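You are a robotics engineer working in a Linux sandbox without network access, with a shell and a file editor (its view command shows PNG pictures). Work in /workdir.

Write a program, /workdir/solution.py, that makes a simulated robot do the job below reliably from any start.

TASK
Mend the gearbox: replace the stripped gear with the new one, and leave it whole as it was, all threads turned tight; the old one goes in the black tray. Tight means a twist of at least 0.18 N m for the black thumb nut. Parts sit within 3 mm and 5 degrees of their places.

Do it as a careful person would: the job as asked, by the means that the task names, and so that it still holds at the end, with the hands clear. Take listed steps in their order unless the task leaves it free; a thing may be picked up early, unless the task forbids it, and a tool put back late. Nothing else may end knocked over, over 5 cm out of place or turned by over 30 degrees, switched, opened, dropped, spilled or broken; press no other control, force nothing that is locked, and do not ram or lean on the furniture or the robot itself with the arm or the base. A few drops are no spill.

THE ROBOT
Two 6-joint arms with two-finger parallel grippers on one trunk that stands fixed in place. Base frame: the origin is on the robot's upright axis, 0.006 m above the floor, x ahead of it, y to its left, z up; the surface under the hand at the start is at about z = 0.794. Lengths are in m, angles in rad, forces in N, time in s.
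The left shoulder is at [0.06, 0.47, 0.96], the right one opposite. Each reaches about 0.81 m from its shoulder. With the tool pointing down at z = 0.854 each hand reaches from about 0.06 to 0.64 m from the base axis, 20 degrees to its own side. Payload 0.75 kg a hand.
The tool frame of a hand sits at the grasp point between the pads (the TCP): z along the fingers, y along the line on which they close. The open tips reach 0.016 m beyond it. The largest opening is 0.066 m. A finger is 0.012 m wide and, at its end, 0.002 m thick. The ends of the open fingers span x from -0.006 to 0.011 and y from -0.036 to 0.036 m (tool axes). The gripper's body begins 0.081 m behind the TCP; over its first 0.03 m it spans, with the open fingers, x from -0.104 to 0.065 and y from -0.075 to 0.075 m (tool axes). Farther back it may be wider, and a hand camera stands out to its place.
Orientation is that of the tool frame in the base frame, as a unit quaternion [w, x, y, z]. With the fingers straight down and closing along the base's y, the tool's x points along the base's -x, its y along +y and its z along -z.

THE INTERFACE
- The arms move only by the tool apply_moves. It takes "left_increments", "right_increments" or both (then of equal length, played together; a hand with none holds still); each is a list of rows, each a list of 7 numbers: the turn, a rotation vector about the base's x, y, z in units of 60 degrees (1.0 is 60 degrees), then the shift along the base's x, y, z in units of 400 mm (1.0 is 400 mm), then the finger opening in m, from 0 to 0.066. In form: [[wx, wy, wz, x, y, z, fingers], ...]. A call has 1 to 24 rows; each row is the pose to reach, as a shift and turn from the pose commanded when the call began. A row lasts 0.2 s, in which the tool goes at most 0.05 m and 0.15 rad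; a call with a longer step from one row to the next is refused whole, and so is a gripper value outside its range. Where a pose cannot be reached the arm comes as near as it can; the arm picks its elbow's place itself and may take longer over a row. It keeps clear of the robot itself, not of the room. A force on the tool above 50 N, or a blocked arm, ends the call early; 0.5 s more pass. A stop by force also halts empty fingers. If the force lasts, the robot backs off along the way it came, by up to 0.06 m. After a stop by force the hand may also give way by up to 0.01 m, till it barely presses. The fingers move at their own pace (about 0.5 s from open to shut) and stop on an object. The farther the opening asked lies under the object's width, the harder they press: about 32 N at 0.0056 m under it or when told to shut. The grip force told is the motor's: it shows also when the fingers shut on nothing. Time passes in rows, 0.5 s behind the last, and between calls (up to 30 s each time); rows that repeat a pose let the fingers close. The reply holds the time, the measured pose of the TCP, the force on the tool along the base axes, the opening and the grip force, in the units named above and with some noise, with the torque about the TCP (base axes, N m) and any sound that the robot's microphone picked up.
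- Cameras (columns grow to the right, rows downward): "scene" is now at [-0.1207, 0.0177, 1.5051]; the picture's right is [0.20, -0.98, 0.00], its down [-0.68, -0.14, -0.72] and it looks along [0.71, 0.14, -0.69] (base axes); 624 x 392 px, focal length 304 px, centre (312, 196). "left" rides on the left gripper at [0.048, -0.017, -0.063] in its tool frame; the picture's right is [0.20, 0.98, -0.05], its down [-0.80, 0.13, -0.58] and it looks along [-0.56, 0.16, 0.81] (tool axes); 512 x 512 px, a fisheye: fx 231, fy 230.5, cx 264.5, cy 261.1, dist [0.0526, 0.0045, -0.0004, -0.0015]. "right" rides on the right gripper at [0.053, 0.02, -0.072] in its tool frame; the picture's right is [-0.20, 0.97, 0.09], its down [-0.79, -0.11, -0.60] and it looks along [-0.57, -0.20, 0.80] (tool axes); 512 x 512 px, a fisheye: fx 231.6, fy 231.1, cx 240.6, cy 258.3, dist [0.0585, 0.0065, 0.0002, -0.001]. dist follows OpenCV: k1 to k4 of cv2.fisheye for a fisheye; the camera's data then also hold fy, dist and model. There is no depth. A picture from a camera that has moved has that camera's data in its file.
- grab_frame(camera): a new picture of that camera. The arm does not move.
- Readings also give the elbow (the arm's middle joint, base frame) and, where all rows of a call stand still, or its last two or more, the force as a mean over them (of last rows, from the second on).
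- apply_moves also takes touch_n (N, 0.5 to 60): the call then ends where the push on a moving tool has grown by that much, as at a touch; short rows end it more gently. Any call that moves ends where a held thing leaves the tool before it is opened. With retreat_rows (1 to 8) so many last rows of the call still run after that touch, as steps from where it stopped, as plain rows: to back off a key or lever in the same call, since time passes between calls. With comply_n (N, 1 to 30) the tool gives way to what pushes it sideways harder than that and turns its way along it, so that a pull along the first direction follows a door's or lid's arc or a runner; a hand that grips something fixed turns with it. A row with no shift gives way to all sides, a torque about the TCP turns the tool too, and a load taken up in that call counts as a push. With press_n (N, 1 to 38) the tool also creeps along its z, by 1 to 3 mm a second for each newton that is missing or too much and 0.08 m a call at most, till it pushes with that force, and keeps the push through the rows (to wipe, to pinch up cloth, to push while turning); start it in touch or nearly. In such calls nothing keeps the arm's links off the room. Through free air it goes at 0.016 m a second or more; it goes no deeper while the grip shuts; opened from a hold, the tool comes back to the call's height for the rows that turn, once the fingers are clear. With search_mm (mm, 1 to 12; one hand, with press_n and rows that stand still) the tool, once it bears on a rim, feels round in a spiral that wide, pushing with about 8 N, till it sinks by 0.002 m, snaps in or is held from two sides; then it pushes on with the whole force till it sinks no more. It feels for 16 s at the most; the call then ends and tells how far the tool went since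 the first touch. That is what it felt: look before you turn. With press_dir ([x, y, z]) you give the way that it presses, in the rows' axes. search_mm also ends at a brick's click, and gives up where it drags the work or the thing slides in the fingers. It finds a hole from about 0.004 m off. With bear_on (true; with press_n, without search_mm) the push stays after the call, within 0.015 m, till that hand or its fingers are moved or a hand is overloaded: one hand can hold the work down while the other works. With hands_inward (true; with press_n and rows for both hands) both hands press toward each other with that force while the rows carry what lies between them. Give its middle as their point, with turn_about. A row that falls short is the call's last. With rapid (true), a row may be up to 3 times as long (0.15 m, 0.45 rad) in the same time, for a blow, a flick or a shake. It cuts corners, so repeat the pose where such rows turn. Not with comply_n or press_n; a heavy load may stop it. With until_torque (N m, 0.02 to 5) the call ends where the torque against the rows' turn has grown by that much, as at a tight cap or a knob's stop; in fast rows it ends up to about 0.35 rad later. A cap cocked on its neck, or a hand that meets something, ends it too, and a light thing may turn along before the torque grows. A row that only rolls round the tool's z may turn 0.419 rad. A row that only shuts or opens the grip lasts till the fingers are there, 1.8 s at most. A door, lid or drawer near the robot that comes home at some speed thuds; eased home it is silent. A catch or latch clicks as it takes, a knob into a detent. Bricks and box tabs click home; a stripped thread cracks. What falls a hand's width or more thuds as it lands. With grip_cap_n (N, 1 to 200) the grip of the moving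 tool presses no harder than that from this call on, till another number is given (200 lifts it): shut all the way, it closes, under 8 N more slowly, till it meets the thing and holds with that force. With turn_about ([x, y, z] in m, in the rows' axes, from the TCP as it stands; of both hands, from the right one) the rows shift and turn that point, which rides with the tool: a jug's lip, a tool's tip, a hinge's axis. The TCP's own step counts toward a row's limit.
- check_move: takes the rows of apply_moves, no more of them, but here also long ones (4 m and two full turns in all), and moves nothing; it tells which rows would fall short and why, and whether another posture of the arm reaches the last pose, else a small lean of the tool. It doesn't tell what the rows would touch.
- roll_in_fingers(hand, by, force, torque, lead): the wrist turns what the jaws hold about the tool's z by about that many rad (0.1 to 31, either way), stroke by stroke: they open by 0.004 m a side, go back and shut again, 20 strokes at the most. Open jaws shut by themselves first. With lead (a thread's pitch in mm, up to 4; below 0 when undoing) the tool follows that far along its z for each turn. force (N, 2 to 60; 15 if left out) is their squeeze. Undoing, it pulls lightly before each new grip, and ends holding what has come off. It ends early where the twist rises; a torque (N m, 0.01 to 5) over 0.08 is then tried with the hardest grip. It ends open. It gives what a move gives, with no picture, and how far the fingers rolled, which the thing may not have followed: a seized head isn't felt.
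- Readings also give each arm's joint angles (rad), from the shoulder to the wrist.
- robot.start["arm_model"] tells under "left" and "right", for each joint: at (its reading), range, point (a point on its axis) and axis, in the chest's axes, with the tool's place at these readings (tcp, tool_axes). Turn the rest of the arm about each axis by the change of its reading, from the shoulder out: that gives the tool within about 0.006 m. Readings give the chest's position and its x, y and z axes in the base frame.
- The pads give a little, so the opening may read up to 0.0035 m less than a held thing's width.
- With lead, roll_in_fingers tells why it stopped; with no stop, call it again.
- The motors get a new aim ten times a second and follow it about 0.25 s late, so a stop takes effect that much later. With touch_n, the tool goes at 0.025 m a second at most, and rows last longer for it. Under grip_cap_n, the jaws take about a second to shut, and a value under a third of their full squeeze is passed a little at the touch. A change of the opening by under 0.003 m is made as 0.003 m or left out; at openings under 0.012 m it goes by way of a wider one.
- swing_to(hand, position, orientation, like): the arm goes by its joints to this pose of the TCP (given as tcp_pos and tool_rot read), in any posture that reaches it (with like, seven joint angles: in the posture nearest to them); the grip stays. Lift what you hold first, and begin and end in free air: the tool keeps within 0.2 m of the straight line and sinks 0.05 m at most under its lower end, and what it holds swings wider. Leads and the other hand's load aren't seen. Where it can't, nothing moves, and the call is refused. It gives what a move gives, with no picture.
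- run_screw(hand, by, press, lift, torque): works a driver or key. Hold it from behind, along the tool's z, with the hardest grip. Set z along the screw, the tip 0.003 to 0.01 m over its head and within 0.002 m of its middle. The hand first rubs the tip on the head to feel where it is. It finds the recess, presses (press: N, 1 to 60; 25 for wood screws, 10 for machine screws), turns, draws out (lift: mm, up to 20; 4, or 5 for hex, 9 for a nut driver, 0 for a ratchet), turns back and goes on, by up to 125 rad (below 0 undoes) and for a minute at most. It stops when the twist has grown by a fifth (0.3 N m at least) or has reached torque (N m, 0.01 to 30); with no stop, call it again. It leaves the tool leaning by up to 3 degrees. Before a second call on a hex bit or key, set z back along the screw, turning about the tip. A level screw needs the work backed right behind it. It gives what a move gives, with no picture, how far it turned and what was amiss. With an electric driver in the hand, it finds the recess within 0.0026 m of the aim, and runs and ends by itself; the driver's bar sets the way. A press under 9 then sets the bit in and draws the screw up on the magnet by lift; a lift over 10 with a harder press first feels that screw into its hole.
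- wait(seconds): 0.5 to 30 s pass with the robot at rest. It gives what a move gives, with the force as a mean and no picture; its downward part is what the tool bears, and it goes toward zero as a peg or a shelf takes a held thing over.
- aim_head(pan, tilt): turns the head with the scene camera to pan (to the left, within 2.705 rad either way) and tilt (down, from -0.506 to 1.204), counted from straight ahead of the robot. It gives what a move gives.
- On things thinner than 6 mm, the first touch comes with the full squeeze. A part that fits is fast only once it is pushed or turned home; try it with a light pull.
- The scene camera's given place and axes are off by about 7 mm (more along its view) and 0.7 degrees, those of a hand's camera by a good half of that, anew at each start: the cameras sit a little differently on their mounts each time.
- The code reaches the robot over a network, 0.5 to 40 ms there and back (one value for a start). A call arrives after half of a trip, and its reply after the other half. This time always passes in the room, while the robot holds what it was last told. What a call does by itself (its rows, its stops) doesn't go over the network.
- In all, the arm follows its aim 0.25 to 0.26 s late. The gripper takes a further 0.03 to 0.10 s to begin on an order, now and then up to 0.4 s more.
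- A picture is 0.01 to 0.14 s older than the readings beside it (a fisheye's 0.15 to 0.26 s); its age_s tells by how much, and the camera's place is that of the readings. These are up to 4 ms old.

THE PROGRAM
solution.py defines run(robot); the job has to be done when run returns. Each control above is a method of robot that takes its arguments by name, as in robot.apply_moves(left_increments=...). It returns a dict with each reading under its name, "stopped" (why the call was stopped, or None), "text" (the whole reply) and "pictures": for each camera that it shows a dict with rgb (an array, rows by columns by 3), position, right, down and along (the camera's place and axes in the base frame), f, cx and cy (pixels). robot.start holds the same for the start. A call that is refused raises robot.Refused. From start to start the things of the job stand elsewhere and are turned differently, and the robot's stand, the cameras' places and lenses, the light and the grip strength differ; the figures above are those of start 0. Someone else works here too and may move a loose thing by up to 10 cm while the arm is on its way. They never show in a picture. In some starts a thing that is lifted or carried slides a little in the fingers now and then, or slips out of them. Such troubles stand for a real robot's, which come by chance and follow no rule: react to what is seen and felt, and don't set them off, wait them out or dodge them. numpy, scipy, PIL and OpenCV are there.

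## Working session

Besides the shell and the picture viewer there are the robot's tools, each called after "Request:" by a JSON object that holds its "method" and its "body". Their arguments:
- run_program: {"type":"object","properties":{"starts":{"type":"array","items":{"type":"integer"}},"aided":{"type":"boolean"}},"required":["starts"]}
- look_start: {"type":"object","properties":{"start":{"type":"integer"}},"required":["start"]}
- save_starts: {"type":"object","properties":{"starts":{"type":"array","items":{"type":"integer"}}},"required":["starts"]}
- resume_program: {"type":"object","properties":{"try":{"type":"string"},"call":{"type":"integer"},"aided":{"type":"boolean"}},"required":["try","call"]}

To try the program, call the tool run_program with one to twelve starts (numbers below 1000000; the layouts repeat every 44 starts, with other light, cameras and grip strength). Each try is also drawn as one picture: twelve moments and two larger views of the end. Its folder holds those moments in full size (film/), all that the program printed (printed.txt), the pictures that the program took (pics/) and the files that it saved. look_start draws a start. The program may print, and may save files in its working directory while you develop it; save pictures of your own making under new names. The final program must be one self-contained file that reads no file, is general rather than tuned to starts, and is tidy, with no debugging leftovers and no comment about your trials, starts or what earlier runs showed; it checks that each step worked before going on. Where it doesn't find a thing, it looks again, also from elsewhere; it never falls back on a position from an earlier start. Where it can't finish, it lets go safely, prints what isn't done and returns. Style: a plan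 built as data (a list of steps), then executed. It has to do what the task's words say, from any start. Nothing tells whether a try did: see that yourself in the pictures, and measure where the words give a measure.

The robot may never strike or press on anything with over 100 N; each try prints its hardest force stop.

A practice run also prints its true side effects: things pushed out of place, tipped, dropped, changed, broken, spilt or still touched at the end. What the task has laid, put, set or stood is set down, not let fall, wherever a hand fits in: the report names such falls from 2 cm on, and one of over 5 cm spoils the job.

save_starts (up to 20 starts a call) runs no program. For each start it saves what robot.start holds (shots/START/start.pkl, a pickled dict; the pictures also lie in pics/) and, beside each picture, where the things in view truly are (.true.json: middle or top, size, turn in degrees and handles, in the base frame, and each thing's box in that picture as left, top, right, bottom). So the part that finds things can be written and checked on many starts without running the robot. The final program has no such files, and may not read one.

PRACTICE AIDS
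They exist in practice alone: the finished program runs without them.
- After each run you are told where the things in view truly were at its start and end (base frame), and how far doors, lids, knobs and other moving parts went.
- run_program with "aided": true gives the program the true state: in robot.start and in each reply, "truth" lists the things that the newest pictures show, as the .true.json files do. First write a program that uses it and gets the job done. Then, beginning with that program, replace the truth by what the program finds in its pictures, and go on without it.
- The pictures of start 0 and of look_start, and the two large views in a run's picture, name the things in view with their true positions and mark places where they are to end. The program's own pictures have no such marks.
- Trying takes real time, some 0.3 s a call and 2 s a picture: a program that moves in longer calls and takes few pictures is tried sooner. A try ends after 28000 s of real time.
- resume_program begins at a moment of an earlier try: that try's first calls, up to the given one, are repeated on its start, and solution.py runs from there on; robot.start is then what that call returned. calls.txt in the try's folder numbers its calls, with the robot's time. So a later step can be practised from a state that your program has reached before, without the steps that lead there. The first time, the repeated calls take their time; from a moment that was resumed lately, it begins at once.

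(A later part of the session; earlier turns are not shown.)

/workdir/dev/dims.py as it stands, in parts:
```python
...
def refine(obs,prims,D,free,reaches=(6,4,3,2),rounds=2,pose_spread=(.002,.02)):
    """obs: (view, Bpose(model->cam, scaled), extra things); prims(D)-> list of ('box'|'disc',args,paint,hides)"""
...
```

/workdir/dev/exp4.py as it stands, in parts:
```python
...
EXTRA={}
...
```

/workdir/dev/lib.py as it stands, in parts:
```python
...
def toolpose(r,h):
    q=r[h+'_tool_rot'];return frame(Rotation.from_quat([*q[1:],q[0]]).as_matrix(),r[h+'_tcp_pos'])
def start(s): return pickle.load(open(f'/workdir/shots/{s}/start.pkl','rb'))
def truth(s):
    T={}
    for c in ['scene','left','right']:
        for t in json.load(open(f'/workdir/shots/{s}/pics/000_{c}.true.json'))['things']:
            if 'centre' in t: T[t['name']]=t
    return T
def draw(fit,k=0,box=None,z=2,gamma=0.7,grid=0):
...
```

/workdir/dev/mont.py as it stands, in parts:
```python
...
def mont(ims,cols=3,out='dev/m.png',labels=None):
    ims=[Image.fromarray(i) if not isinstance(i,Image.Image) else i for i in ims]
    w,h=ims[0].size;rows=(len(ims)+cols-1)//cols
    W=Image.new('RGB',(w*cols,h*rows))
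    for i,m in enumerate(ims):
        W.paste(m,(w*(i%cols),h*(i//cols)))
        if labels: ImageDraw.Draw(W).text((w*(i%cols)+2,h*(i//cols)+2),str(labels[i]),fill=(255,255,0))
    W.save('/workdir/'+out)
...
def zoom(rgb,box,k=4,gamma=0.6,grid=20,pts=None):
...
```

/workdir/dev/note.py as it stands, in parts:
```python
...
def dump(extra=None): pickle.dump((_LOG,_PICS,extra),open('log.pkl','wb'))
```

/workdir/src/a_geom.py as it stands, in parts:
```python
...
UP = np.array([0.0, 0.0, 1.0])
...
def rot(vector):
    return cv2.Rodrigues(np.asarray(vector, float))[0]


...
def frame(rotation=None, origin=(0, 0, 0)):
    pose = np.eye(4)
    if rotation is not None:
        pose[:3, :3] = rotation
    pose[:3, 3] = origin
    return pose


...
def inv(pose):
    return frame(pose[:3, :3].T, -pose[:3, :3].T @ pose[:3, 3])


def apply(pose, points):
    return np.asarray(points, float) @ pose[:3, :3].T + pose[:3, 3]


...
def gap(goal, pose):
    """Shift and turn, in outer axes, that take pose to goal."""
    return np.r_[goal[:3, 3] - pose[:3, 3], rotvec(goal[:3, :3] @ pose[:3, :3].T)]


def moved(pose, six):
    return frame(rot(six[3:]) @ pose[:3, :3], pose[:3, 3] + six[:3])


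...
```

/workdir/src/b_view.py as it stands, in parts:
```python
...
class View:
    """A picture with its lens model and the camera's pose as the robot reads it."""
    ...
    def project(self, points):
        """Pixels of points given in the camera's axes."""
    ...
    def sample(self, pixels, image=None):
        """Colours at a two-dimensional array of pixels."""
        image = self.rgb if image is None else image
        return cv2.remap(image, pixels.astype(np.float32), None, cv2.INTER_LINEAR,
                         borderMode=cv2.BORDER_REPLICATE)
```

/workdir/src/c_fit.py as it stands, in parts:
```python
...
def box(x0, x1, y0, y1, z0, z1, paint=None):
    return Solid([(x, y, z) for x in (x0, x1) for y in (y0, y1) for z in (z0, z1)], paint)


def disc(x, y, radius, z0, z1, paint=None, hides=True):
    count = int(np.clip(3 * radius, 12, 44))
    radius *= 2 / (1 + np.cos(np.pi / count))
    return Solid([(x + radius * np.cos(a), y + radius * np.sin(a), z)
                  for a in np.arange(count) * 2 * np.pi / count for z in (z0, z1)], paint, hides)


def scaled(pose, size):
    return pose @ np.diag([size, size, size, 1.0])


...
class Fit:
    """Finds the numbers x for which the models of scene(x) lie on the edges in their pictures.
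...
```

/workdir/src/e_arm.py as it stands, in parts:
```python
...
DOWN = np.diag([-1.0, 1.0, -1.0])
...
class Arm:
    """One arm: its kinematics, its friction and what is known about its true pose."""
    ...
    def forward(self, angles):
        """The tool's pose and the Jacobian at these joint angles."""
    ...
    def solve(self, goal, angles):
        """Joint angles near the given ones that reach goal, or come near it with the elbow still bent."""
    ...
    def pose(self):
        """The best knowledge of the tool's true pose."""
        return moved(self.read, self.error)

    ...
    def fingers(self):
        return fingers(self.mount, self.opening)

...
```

```bash
cd /workdir && grep -vE " go " runs/013_start21/log.txt | cut -c1-130 | head -32; ls runs/013_start21/pics | grep png | wc -l; python3 -c "
import sys;sys.path.insert(0,'dev')
from mont import *
f=sorted(glob.glob('runs/013_start21/pics/*left.png'))[-23:]
mont([Image.open(f[n]) for n in (0,3,4,7,9,13)],3)
"
```

```text
[3] see [ -0.8  -3.4   2.1   8.6 -60.5  -4.4] 198 0.87
[3] [('gearbox', [0.382, 0.082, 0.82], -98.0, 0), ('red gearb', [0.383, 0.083, 0.839], -98.0, 0)]
[6] see [-0.6 -3.   1.6 10.8 -1.5 -4.1] 225 0.95
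[6] [('gearbox', [0.382, 0.082, 0.82], -98.0, 0), ('red gearb', [0.383, 0.083, 0.839], -98.0, 0)]
[9] see [ -1.1  -3.9   1.7  -3.3 -30.7  -4.4] 230 0.91
[9] [('gearbox', [0.382, 0.082, 0.82], -98.0, 0), ('red gearb', [0.383, 0.083, 0.839], -98.0, 0)]
[10] reach [ 0.1  2.  -3.  10.6  3.3 -9.6] [ 1.4 20.  -8.9 -0.6  0.1 -4. ]
[11] reach [-0.6  0.8  0.6  2.6  3.  -5.7] [-2.5 18.6 -8.  -3.4  4.  -4. ]
[11] trim [-0.6  0.8  0.6] [-2.5 18.6 -8.  -3.4  4.  -4. ]
[12] trim [-1.1  0.6  0.7] [-1.6 15.6 -2.9 -3.1 -0.5 -2. ]
[13] trim [-0.7  0.8  0.6] [-1.4 15.2 -2.3 -0.7  4.5  1. ]
[14] trim [-0.6  1.   0.7] [-1.7 15.6 -3.  -0.9  6.5  1. ]
[15] trim [0.3 0.5 1.1] [-1.7 15.4 -4.1 -2.9  2.6  1. ]
[16] trim [ 0.6 -1.   1.1] [-2.  15.5 -4.4  1.8 -3.6  1. ]
[17] trim [0.5 0.4 0.9] [-1.8 15.8 -4.2 -3.1 -0.7  5. ]
[18] trim [ 1.1 -0.2  1. ] [-1.9 15.1 -3.4 -3.6 -5.7  5. ]
[19] trim [-0.4 -0.1  0.9] [-1.7 15.6 -3.7  1.3  1.1  5. ]
[21] see [ -1.3  -4.3   1.6  -2.7 -30.5  -4.6] 279 0.89
[21] [('gearbox', [0.382, 0.082, 0.82], -98.0, 0), ('red gearb', [0.383, 0.083, 0.839], -98.0, 0)]
[22] reach [ 2.5 -1.8  0.8 -4.9 -8.4 -0.3] [-2.5 20.   1.   0.6 -4.   4. ]
[23] reach [ 1.2 -1.   2.3 -3.8 -5.4  0. ] [-2.5 17.5 -9.  -4.  -4.   4. ]
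[24] reach [-1.9  1.3 -1.   1.5  5.3  2.3] [ -2.5 -14.1   0.1  -0.8  -4.    4. ]
[24] trim [-1.9  1.3 -1. ] [ -2.5 -14.1   0.1  -0.8  -4.    4. ]
[25] trim [-0.8  0.5 -1.4] [ -2.4 -13.5   0.2   0.8   4.    2. ]
[26] trim [-0.8 -0.2 -1.3] [ -2.2 -14.    0.8   2.9   1.3   2. ]
[27] trim [-0.5 -0.9 -1.4] [ -0.2 -13.7   0.5  -0.4  -2.1   2. ]
[28] trim [-0.6 -1.4 -1.4] [ -0.2 -13.8   0.7   6.9  -3.9   4. ]
[29] trim [-0.6  0.6 -1.2] [ -0.2 -13.8   0.1   0.1   5.3   0. ]
[30] trim [-0.1  0.  -1. ] [ -0.2 -13.9  -0.6   0.1   1.4  -0. ]
[32] see [ -1.6  -4.2   1.6  -0.2 -27.9  -4.6] 310 0.87
[32] [('gearbox', [0.382, 0.082, 0.82], -98.0, 0), ('red gearb', [0.383, 0.083, 0.839], -98.0, 0)]
[33] held 0.0554 [381.3  85.  848. ] [  0.1 -14.    0.5   0.2  -6.3   2. ] [  2.2 -11.3  -2.1  -5.1 -19.5   3.8]
35
```

View /workdir/dev/m.png

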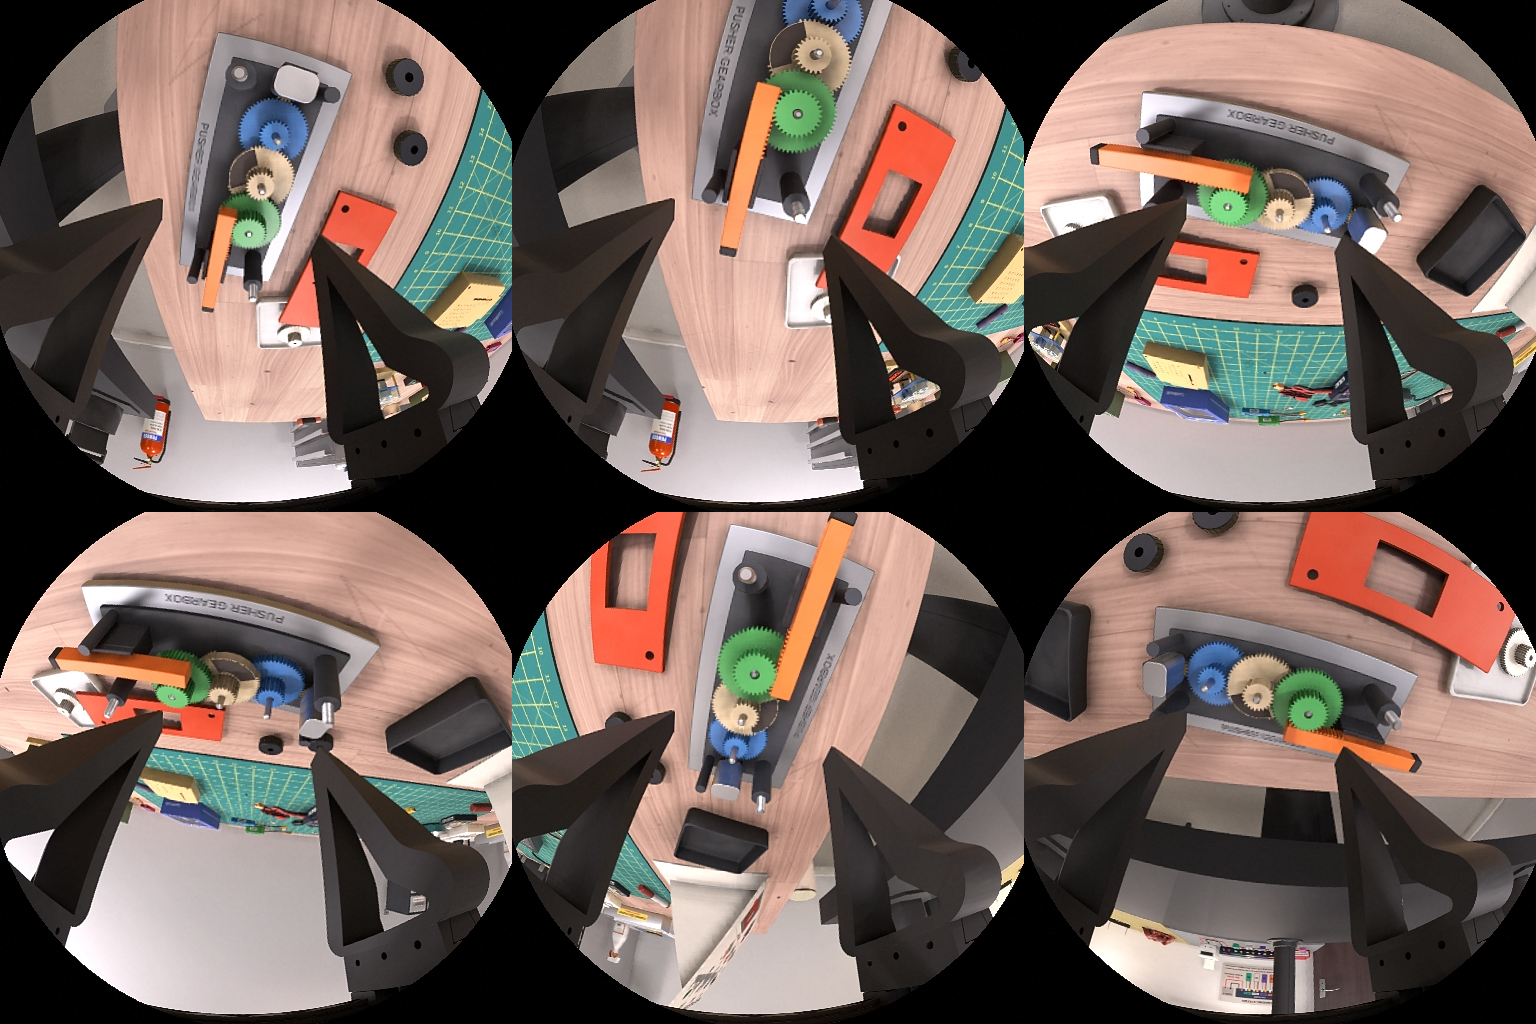

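```bash
cd /workdir
python3 -c "
import sys;sys.path.insert(0,'dev')
from mont import *
f=sorted(glob.glob('runs/013_start21/pics/*left.png'))[-23:]
I=lambda n:np.array(Image.open(f[n]).convert('RGB'))
mont([zoom(I(3),(160,10,360,260),3,.55,0),zoom(I(9),(170,10,370,260),3,.55,0),zoom(I(8),(70,40,270,290),3,.5,0),zoom(I(17),(130,20,330,270),3,.5,0)],2)
"
```

```text
(no output)
```

View /workdir/dev/m.png

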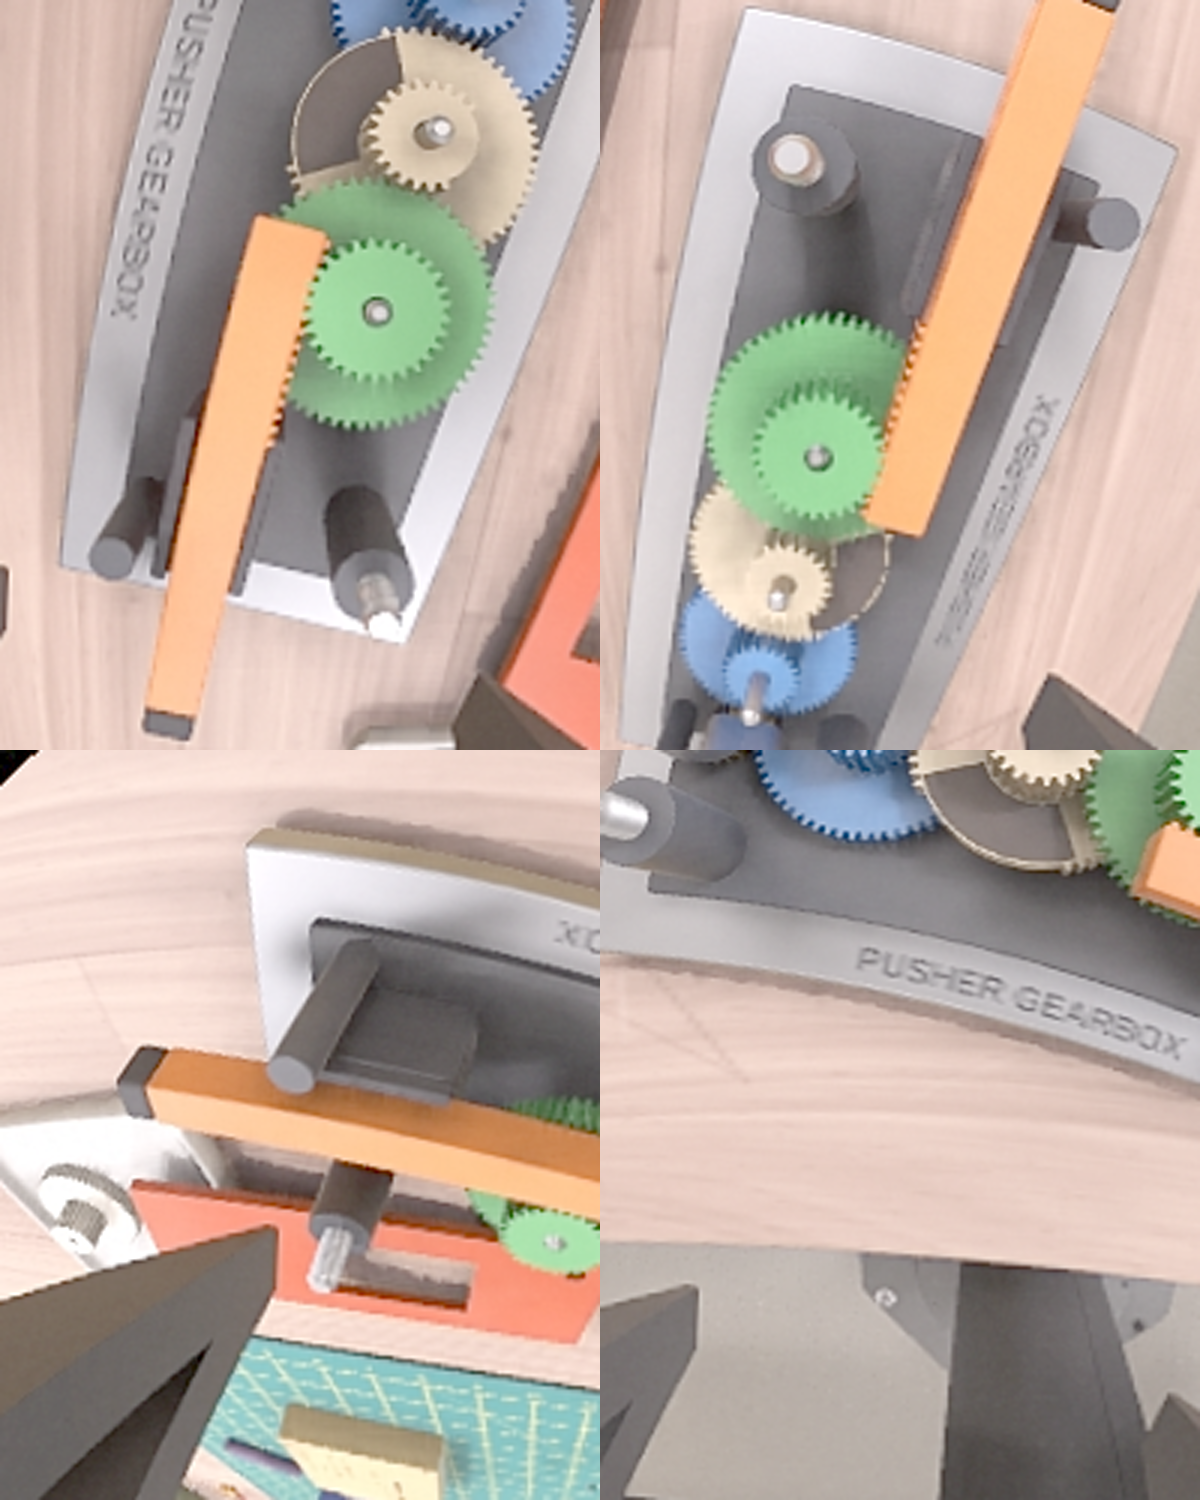

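```bash
cd /workdir && cat > dev/inner.py <<'E'
from dims import *
L,P,(st0,ex)=pickle.load(open('/workdir/runs/013_start21/log.pkl','rb'))
G,k,M=ex['G'],ex['k'],ex['mount'];Gs=scaled(G,k);print(k)
D=dict(bx=89,by=41,bz=10,fx=76,fy=29,fz=14,r0=9,r1=98,ry0=-14.5,ry1=-5.5,rz0=36,rz1=46,gx=18,gy=6,gr=18.7,gz=33,gp=10.5,gt=46,ux=-38,ur=18.7,uz=19,up=8.3,ut=32,ax=-64,ay=-19,ar=6.5,az=47,cx=60,cy=19,px=69,py=-24,pr=3.5,qx=-70,qy=24,sr=2.5,sz=59.5,hr=1.9,hz=46,ox=-10,orr=18.7,oz=26,op=8.3,ot=39,tip=102)
def prims(d):
    globals().update({'_'+n:v for n,v in d.items()})
    return [('box',(-_bx,_bx,-_by,_by,0,_bz),'any'),('box',(-_fx,_fx,-_fy,_fy,_bz,_fz),'dark'),('box',(_r0,_r1,_ry0,_ry1,_rz0,_rz1),'orange'),('box',(_r1,_tip,_ry0,_ry1,_rz0,_rz1),'black'),
    ('disc',(_gx,_gy,_gr,28,_gz),'green'),('disc',(_gx,_gy,_gp,_gz,_gt),'green'),('disc',(_ux,_gy,_ur,14,_uz),'blue'),('disc',(_ux,_gy,_up,_uz,_ut),'blue'),
    ('disc',(_ox,_gy,_orr,21,_oz),'ivory'),('disc',(_ox,_gy,_op,_oz,_ot),'ivory'),
    ('disc',(_ax,_ay,_ar,_fz,_az),'dark'),('disc',(_cx,_cy,_ar,_fz,_az),'dark'),('disc',(_px,_py,_pr,_fz,_az),'dark'),('disc',(_qx,_qy,_pr,_fz,_az),'dark'),
    ('disc',(_ax,_ay,_sr,_az,_sz),'steel',False),('disc',(_cx,_cy,_sr,_az,_sz),'steel',False),('box',(-75,-60,0,18,14,44),None),('box',(50,76,-17,-3,14,40),None),
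    ('disc',(_gx,_gy,_gp,_gt-.01,_gt),'top',False),('disc',(_ox,_gy,_op,_ot-.01,_ot),'top',False),('disc',(_ux,_gy,_up,_ut-.01,_ut),'top',False)]
S=[box(*p[1],p[2]) if p[0]=='box' else disc(*p[1],*p[2:]) for p in prims(D)]
obs=[];Q=[]
for n,cam,last,rep in P[-23:]:
    v=View(rep['pictures']['left']);R,e,op,q=ex['err'][n];F=fingers(M,op)
    f=Fit(lambda x:[(v,[(S,inv(moved(R,x)@M)@Gs)]+F,1)],[.01]*3+[.08]*3,(25,16,10,6,3,2),e)
    print(round(f.share,2),end=' ')
    obs.append((v,inv(moved(R,f.x)@M)@Gs,F));Q.append((R,q))
free=[n for n in D if n not in('fx','gt','hr','hz')]
D,f,obs=refine(obs,prims,D,free)
pickle.dump((D,obs,Q,G,k,M),open('/workdir/dev/inner.pkl','wb'))
mont([draw(f,i,300,2) for i in(0,3,4,7,9,13)],3)
E
time python3 dev/inner.py
```

```text
0.97289156626506
0.69 0.73 0.63 0.62 0.64 0.7 0.65 0.64 0.66 0.68 0.74 0.6 0.68 0.65 0.58 0.68 0.55 0.72 0.83 0.66 0.74 0.68 0.55 bx=88.87(0.06) by=40.71(0.03) bz=10.03(0.06) fy=28.94(0.02) fz=13.15(0.07) r0=9.28(0.06) r1=95.16(0.09) ry0=-14.22(0.04) ry1=-4.20(0.04) rz0=35.12(0.07) rz1=45.58(0.06) gx=17.86(0.05) gy=5.66(0.03) gr=20.27(0.03) gz=33.60(0.11) gp=9.78(0.03) ux=-38.31(0.05) ur=19.82(0.04) uz=20.14(0.12) up=7.81(0.03) ut=31.80(0.08) ax=-64.27(0.06) ay=-19.00(0.04) ar=6.86(0.02) az=46.71(0.06) cx=60.08(0.06) cy=19.02(0.05) px=66.01(0.07) py=-24.11(0.05) pr=3.89(0.02) qx=-68.16(0.07) qy=23.01(0.05) sr=2.61(0.03) sz=58.85(0.10) ox=-10.05(0.05) orr=19.64(0.03) oz=27.45(0.13) op=7.91(0.03) ot=38.78(0.07) tip=101.50(0.10) 0.87
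real	0m23.376s
user	0m24.125s
sys	0m0.320s
```

View /workdir/dev/m.png

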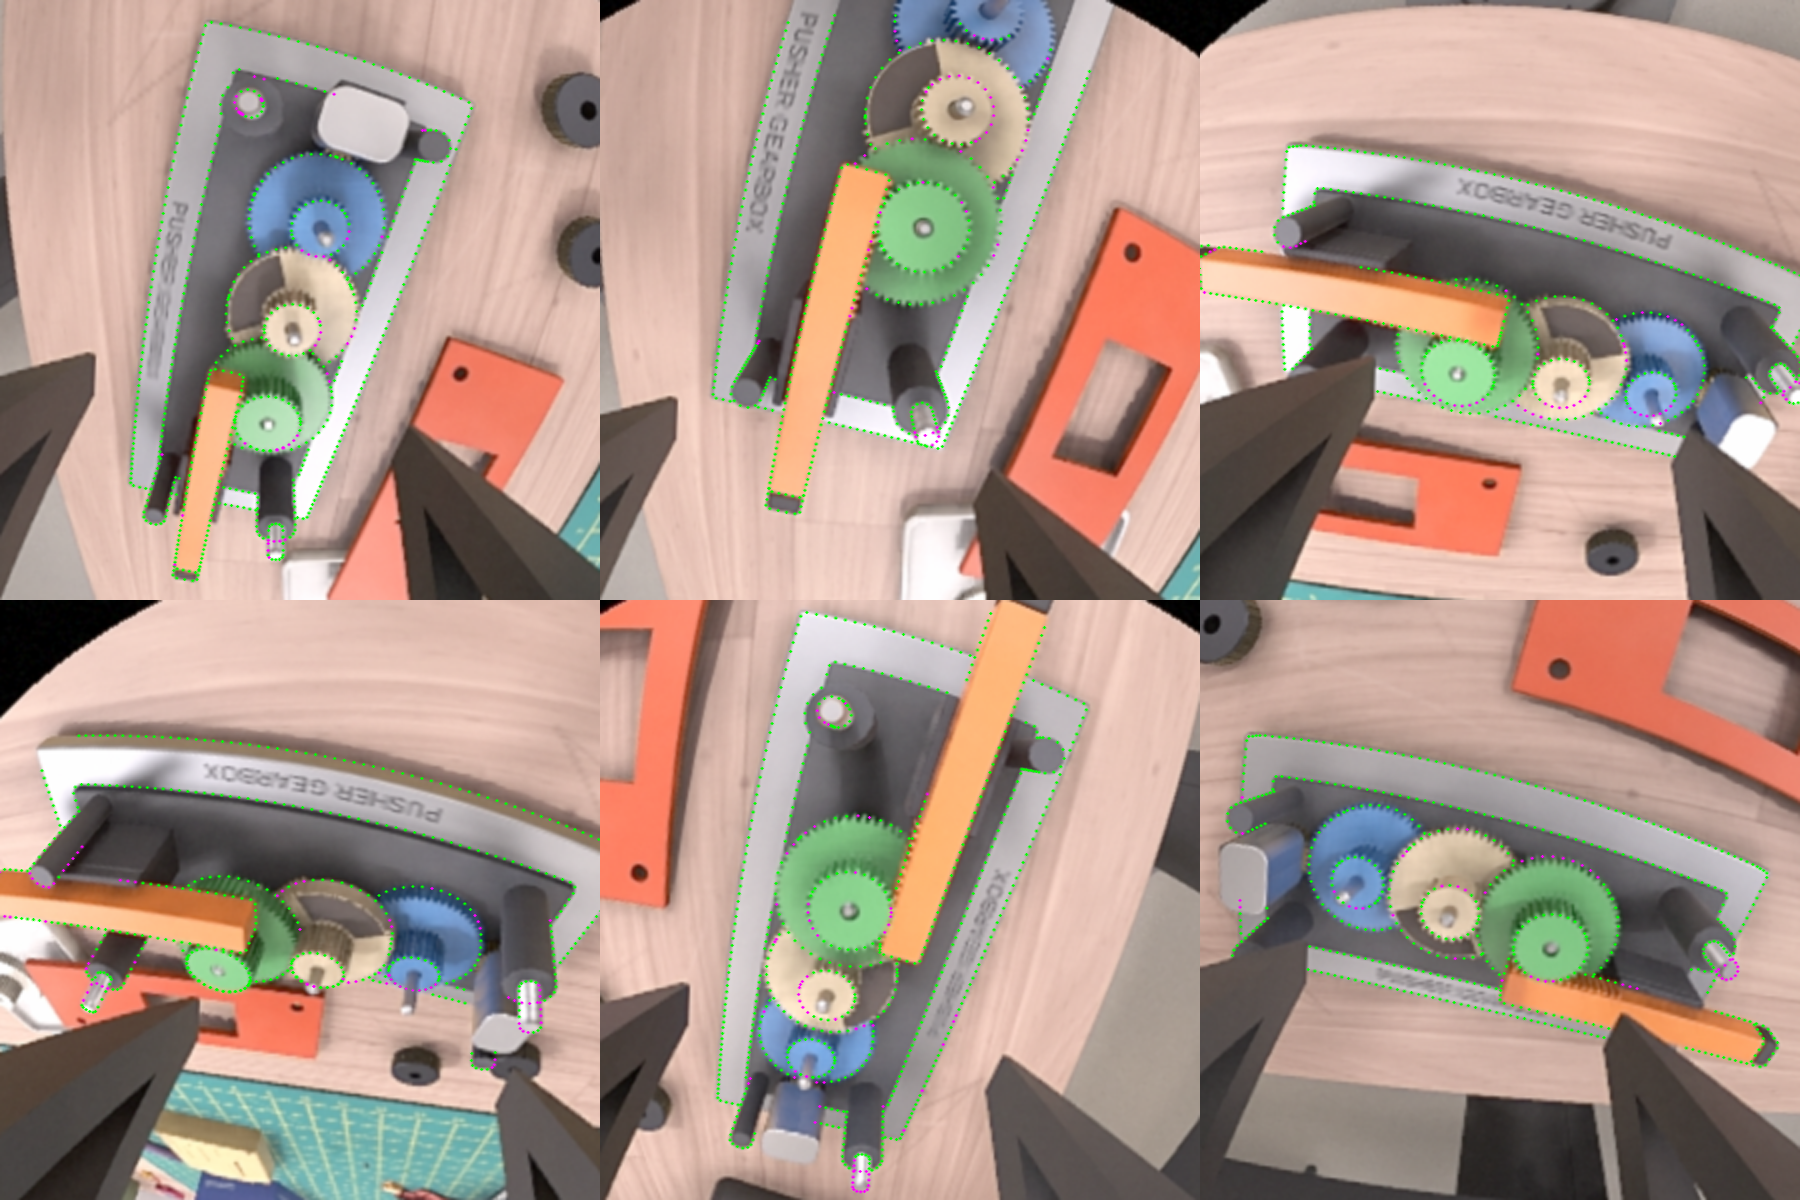

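```bash
cd /workdir
cat > dev/errfit.py <<'E'
from lib import *
from scipy.optimize import minimize
def note(*a):pass
class R_:pass
r=R_();r.start=start(21);a=Arm(r,'left')
D,obs,Q,G,k,M=pickle.load(open('/workdir/dev/inner.pkl','rb'))
Y=np.array([gap(scaled(G,k)@np.linalg.inv(o[1])@inv(M),R) for o,(R,q) in zip(obs,Q)])
np.set_printoptions(precision=1)
for y,(R,q) in zip(Y,Q):print(y*1000,R[:3,3]*1000,np.array2string(q,precision=2))
def feats(q):
    tool,J=a.forward(q);pose=np.eye(4);F={}
    F['off']=J
    Rs=[];pose=np.eye(4);rots=[];sh=[]
    for i in range(7):
        piv=apply(pose,a.pivots[i]) if i<6 else tool[:3,3]
        ax=pose[:3,:3].T
        rots.append(np.hstack([np.cross(ax,tool[:3,3]-piv),ax]).T);sh.append(np.vstack([ax.T,np.zeros((3,3))]))
        Rs.append(np.vstack([np.zeros((3,3)),ax.T]))
        if i<6:
            t=rot(a.axes[i]*(q[i]-a.zero[i]));pose=pose@frame(t,a.pivots[i]-t@a.pivots[i])
    F['linkrot']=np.hstack(rots[1:6]);F['linksh']=np.hstack(sh[1:6]);F['toolrot']=rots[6];F['toolsh']=sh[6];F['basesh']=sh[0];F['baserotTCP']=Rs[0]
    F['yaw']=np.r_[np.cross(UP,tool[:3,3]-G[:3,3]),UP][:,None];F['scale']=np.r_[(tool@M)[:3,3]-G[:3,3],0,0,0][:,None]
    F['armrotTCP']=Rs[1];F['wristrotTCP']=Rs[5]
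    F['gain']=J*(q-Q[0][1]);F['sin']=np.hstack([J*np.sin(q),J*np.cos(q)])
    F['grav']=J*J[2]
    return F
FF=[feats(q) for R,q in Q];names=list(FF[0]);A={n:np.vstack([f[n] for f in FF]) for n in names};KK={n:A[n]@A[n].T for n in names};y=Y.ravel()
def K(t): return sum(np.exp(2*v)*KK[n] for n,v in zip(names,t))+np.diag(np.tile(np.repeat(np.exp(2*t[-2:]),3),len(Y)))
def nll(t):
    c=np.linalg.cholesky(K(t));z=np.linalg.solve(c,y);return .5*z@z+np.log(np.diag(c)).sum()
res=minimize(nll,np.log([.005]*len(names)+[.0005,.003]),bounds=[(-11,-1)]*(len(names)+2))
print({n:round(1000*np.exp(v),2) for n,v in zip(names+['np','nr'],res.x)})
Ki=np.linalg.inv(K(res.x));al=Ki@y
for n,v in zip(names,res.x):
    if v>-8:print(n,np.exp(2*v)*A[n].T@al*1000)
loo=np.array([np.linalg.solve(Ki[6*i:6*i+6,6*i:6*i+6],al[6*i:6*i+6]) for i in range(len(Y))]);print(np.sqrt((loo**2).mean(0))*1000,abs(loo).max(0)*1000)
E
python3 dev/errfit.py
```

```text
[ -0.7  -3.1   1.   -7.4 -28.7  -3.3] [379.9  87.  881.9] [ 0.87  0.59  1.3   0.02  1.26 -0.85]
[ -0.6  -3.5   0.8  -4.3 -27.   -4.2] [383.1 107.8 873.4] [ 0.83  0.55  1.39  0.02  1.2  -0.88]
[ -1.1  -3.3   1.1  -8.8 -30.6  -0.5] [376.5  57.9 880.1] [ 0.91  0.66  1.18  0.02  1.3  -0.81]
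[ -2.1  -4.    1.4  -8.5 -32.2   2.8] [373.4  19.1 871.6] [ 0.96  0.8   0.95  0.02  1.4  -0.76]
[  0.3  -2.9   1.3  12.6 -46.6  -5.8] [383.2  85.9 874.8] [0.86 0.61 1.3  0.02 1.25 0.73]
[ -0.   -3.2   1.2  10.1 -43.3  -1.7] [375.7  48.7 872.2] [0.92 0.7  1.13 0.02 1.32 0.78]
[  1.1  -2.5   1.3  13.3 -43.5  -7.6] [388.1 123.5 870.8] [0.81 0.54 1.42 0.02 1.21 0.67]
[ -1.8  -6.3   4.  -11.  -40.8 -19.7] [366.3 115.6 877.6] [ 1.    0.33  1.84 -0.54  0.71  1.22]
[ -2.5  -7.    4.6 -10.4 -41.2 -17.9] [360.9  68.6 875.1] [ 1.07  0.44  1.67 -0.54  0.8   1.29]
[ -0.5  -2.    1.2  32.4 -32.8  -3.2] [382.8  88.1 875.9] [ 0.87  0.61  1.28 -0.    1.27  2.32]
[ -1.3  -2.2   1.   30.5 -36.6   0.1] [376.2  48.4 871.3] [0.92 0.71 1.12 0.02 1.33 2.36]
[  0.2  -1.5   0.8  37.9 -30.8  -6.9] [390.8 142.9 872.9] [0.77 0.5  1.49 0.03 1.18 2.2 ]
[  0.1  -3.1   1.2   1.  -45.9  -5.6] [383.1  86.6 877.8] [0.86 0.61 1.28 0.04 1.28 0.14]
[ -1.4  -2.7   1.5  19.  -15.7  -3.7] [381.1  86.2 877.9] [ 0.87  0.61  1.28 -0.    1.28 -2.42]
[ -1.9  -2.6   1.3  12.8 -13.7  -1.9] [377.1  55.7 871.3] [ 0.91  0.69  1.16  0.02  1.31 -2.38]
[ -0.8  -2.5   1.2  21.3 -12.6  -6.2] [385.8 122.2 871.9] [ 0.81  0.54  1.42  0.02  1.21 -2.48]
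[ -2.2  -2.1  -1.1  33.2 -13.3  10.1] [413.5  82.4 871.2] [ 0.74  1.03  0.57  0.25  1.87 -2.51]
[ -1.6  -1.5   0.5   7.6 -22.  -10.5] [297.6  97.6 874.9] [ 0.99  0.42  1.61  0.02  1.13 -2.29]
[ -1.6  -2.7  -1.1 -12.5  -3.7 -17.2] [294.   97.9 828.8] [ 1.    0.49  1.68  0.02  0.99 -2.29]
[ -0.2  -2.1   1.3   5.9 -48.2  -9.4] [293.8  96.4 871.6] [0.99 0.41 1.64 0.06 1.09 0.83]
[  1.3  -2.3   0.5   3.4 -21.1  -8.2] [405.4 233.  875.8] [ 0.6   0.37  1.7   0.    1.11 -1.11]
[ 2.3  1.5 11.6 19.9  4.4 -5.2] [305.1 214.6 920.4] [ 0.79  0.09  1.94  0.02  1.12 -0.92]
[ -2.1  -3.8   1.8  -8.8 -27.2  -1. ] [308.6   6.3 868.4] [ 1.07  0.71  1.14  0.03  1.32 -0.65]
{'off': np.float64(47.51), 'linkrot': np.float64(9.12), 'linksh': np.float64(32.48), 'toolrot': np.float64(12.48), 'toolsh': np.float64(0.6), 'basesh': np.float64(0.02), 'baserotTCP': np.float64(2.24), 'yaw': np.float64(0.04), 'scale': np.float64(0.23), 'armrotTCP': np.float64(43.06), 'wristrotTCP': np.float64(8.82), 'gain': np.float64(0.02), 'sin': np.float64(29.38), 'grav': np.float64(219.15), 'np': np.float64(0.52), 'nr': np.float64(3.8)}
off [ 34.3  70.   32.5 -37.8  -4.   18.5]
linkrot [-3.6  8.2 -1.3  4.3 -3.2 -3.4  2.2 -0.8 -4.9  1.6 -2.1 -8.8 -3.2  3.5  0.7]
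linksh [-43.3  53.7  25.8  44.3 -49.1  25.8  12.1 -11.4  -2.1   9.5 -13.1   0.4  -1.1  -0.7  -0.2]
toolrot [  0.1 -17.7   1.1]
toolsh [ 0.8  0.1 -0. ]
baserotTCP [0.2 0.7 0.1]
armrotTCP [-45.  -33.2  39. ]
wristrotTCP [-3.   3.3  0.7]
sin [ -5.9 -42.1  -3.4  -0.6  18.2  -0.2  -7.6  35.6  53.7 -18.1 -23.2  -0.3]
grav [   0.   290.2 -218.5   17.4  -63.     0.1]
[0.6 0.7 2.1 6.3 7.9 1.7] [ 1.7  2.8  9.  20.4 29.6  3.7]
```

```bash
cd /workdir && sed -i "s/^for y,(R,q) in zip(Y,Q):print.*/keep=[i for i in range(23) if i not in(18,21)];Y=Y[keep];Q=[Q[i] for i in keep]/" dev/errfit.py && python3 dev/errfit.py; sed "s/names=list(FF\[0\])/names=['basesh','baserotTCP','toolsh','toolrot','yaw','scale']/" dev/errfit.py > dev/tmp.py; python3 dev/tmp.py;  sed "s/names=list(FF\[0\])/names=['basesh','baserotTCP','toolsh','toolrot','yaw','scale','off','grav']/" dev/errfit.py > dev/tmp.py; python3 dev/tmp.py
```

```text
{'off': np.float64(20.35), 'linkrot': np.float64(0.02), 'linksh': np.float64(0.02), 'toolrot': np.float64(12.66), 'toolsh': np.float64(0.63), 'basesh': np.float64(1.09), 'baserotTCP': np.float64(3.72), 'yaw': np.float64(0.32), 'scale': np.float64(2.45), 'armrotTCP': np.float64(0.14), 'wristrotTCP': np.float64(0.1), 'gain': np.float64(0.02), 'sin': np.float64(0.02), 'grav': np.float64(8.07), 'np': np.float64(0.24), 'nr': np.float64(2.33)}
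off [ 20.5   3.2  -1.2 -37.4 -11.   19.6]
toolrot [ -0.2 -17.6   7.4]
toolsh [ 1.  -0.   0.4]
basesh [-0.1  1.6 -0.3]
baserotTCP [0.5 5.  1.6]
scale [2.3]
grav [ 0.   7.   5.1 -2.8  0.4  0. ]
[0.2 0.3 0.3 2.5 3.1 1.5] [0.4 0.6 0.7 4.6 9.8 3.3]
{'basesh': np.float64(1.87), 'baserotTCP': np.float64(28.79), 'toolsh': np.float64(0.7), 'toolrot': np.float64(26.2), 'yaw': np.float64(9.5), 'scale': np.float64(5.21), 'np': np.float64(1.07), 'nr': np.float64(4.87)}
basesh [-0.8 -3.   0.5]
baserotTCP [ 11.7 -30.2 -37.2]
toolsh [ 0.9 -0.4  0.2]
toolrot [ -0.1 -17.7  41.3]
yaw [-8.7]
scale [4.2]
[0.9 1.3 1.1 4.6 3.9 6.4] [ 2.   4.1  3.2  9.   9.7 19.5]
{'basesh': np.float64(1.07), 'baserotTCP': np.float64(3.7), 'toolsh': np.float64(0.63), 'toolrot': np.float64(12.66), 'yaw': np.float64(0.89), 'scale': np.float64(2.45), 'off': np.float64(20.3), 'grav': np.float64(8.12), 'np': np.float64(0.24), 'nr': np.float64(2.33)}
basesh [-0.2  1.5 -0.3]
baserotTCP [0.5 5.  1.6]
toolsh [ 1.  -0.   0.4]
toolrot [ -0.2 -17.6   7.5]
yaw [-0.3]
scale [2.3]
off [ 20.3   3.2  -1.1 -37.4 -11.   19.6]
grav [ 0.   7.1  5.2 -2.9  0.4  0. ]
[0.2 0.3 0.3 2.5 3.1 1.5] [0.4 0.6 0.7 4.6 9.8 3.3]
```

```bash
cd /workdir
sed "s/names=list(FF\[0\])/names=['basesh','toolsh','toolrot','yaw','scale','off']/" dev/errfit.py > dev/tmp.py; python3 dev/tmp.py | tail -1
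cat > dev/tmp.py <<'E'
from lib import *
Ms=pickle.load(open('/workdir/dev/mounts.pkl','rb'))
for h in('left','right'):
    X=[]
    for (s,hh),M in Ms.items():
        if hh==h:
            r=start(s);X.append(gap(M,inv(toolpose(r,h))@View(r['pictures'][h]).pose)*1000)
    print(h,len(X),np.median(X,0),np.std(X,0))
ims=[];names={}
for s in range(44):
    r=start(s);T=truth(s);v=View(r['pictures']['scene']);z=T['gearbox']['foot_top_z'][0]
    X,Y=np.meshgrid(np.arange(.72,.2,-.0025),np.arange(.5,-.38,-.0025),indexing='ij')
    im=v.sample(v.project(apply(inv(v.pose),np.stack([X,Y,0*X+z],-1)))).astype('uint8')
    for sy in(.47,-.47):cv2.circle(im,(int((.5-sy)/.0025),int((.72-.06)/.0025)),int(.59/.0025),(255,0,0))
    ims.append(im)
    for n,t in T.items():
        if t['centre'][0]<.62:names.setdefault(n,[]).append(s)
print({n:len(v) for n,v in names.items()})
sel=[0,3,5,6,7,8,10,12,13,17,22,26,27,30,31,33,34,40,42,43]
mont([ims[i] for i in sel],4,labels=sel)
E
python3 dev/tmp.py
```

```text
[0.2 0.3 0.4 2.7 3.1 1.7] [0.4 0.8 0.8 5.3 8.3 4.8]
left 47 [ 0.92  0.5   0.3  -0.31  0.66 -1.8 ] [2.88 2.41 3.75 3.78 3.37 3.44]
right 47 [-0.03  0.25 -0.21  0.41  0.51  0.18] [3.5  2.08 4.49 3.9  4.11 3.51]
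{'gearbox': 44, 'blue gear': 40, 'new gear': 44, 'orange pusher rod': 44, 'red gearbox cover': 44, 'black thumb nut': 44, 'stripped gear': 44, 'white spares tray': 44, 'black tray': 44, 'gearbox leaflet': 29, 'yellow pack main plug': 7, 'green gear': 39, 'dart magazine': 1, 'rev button': 1}
```

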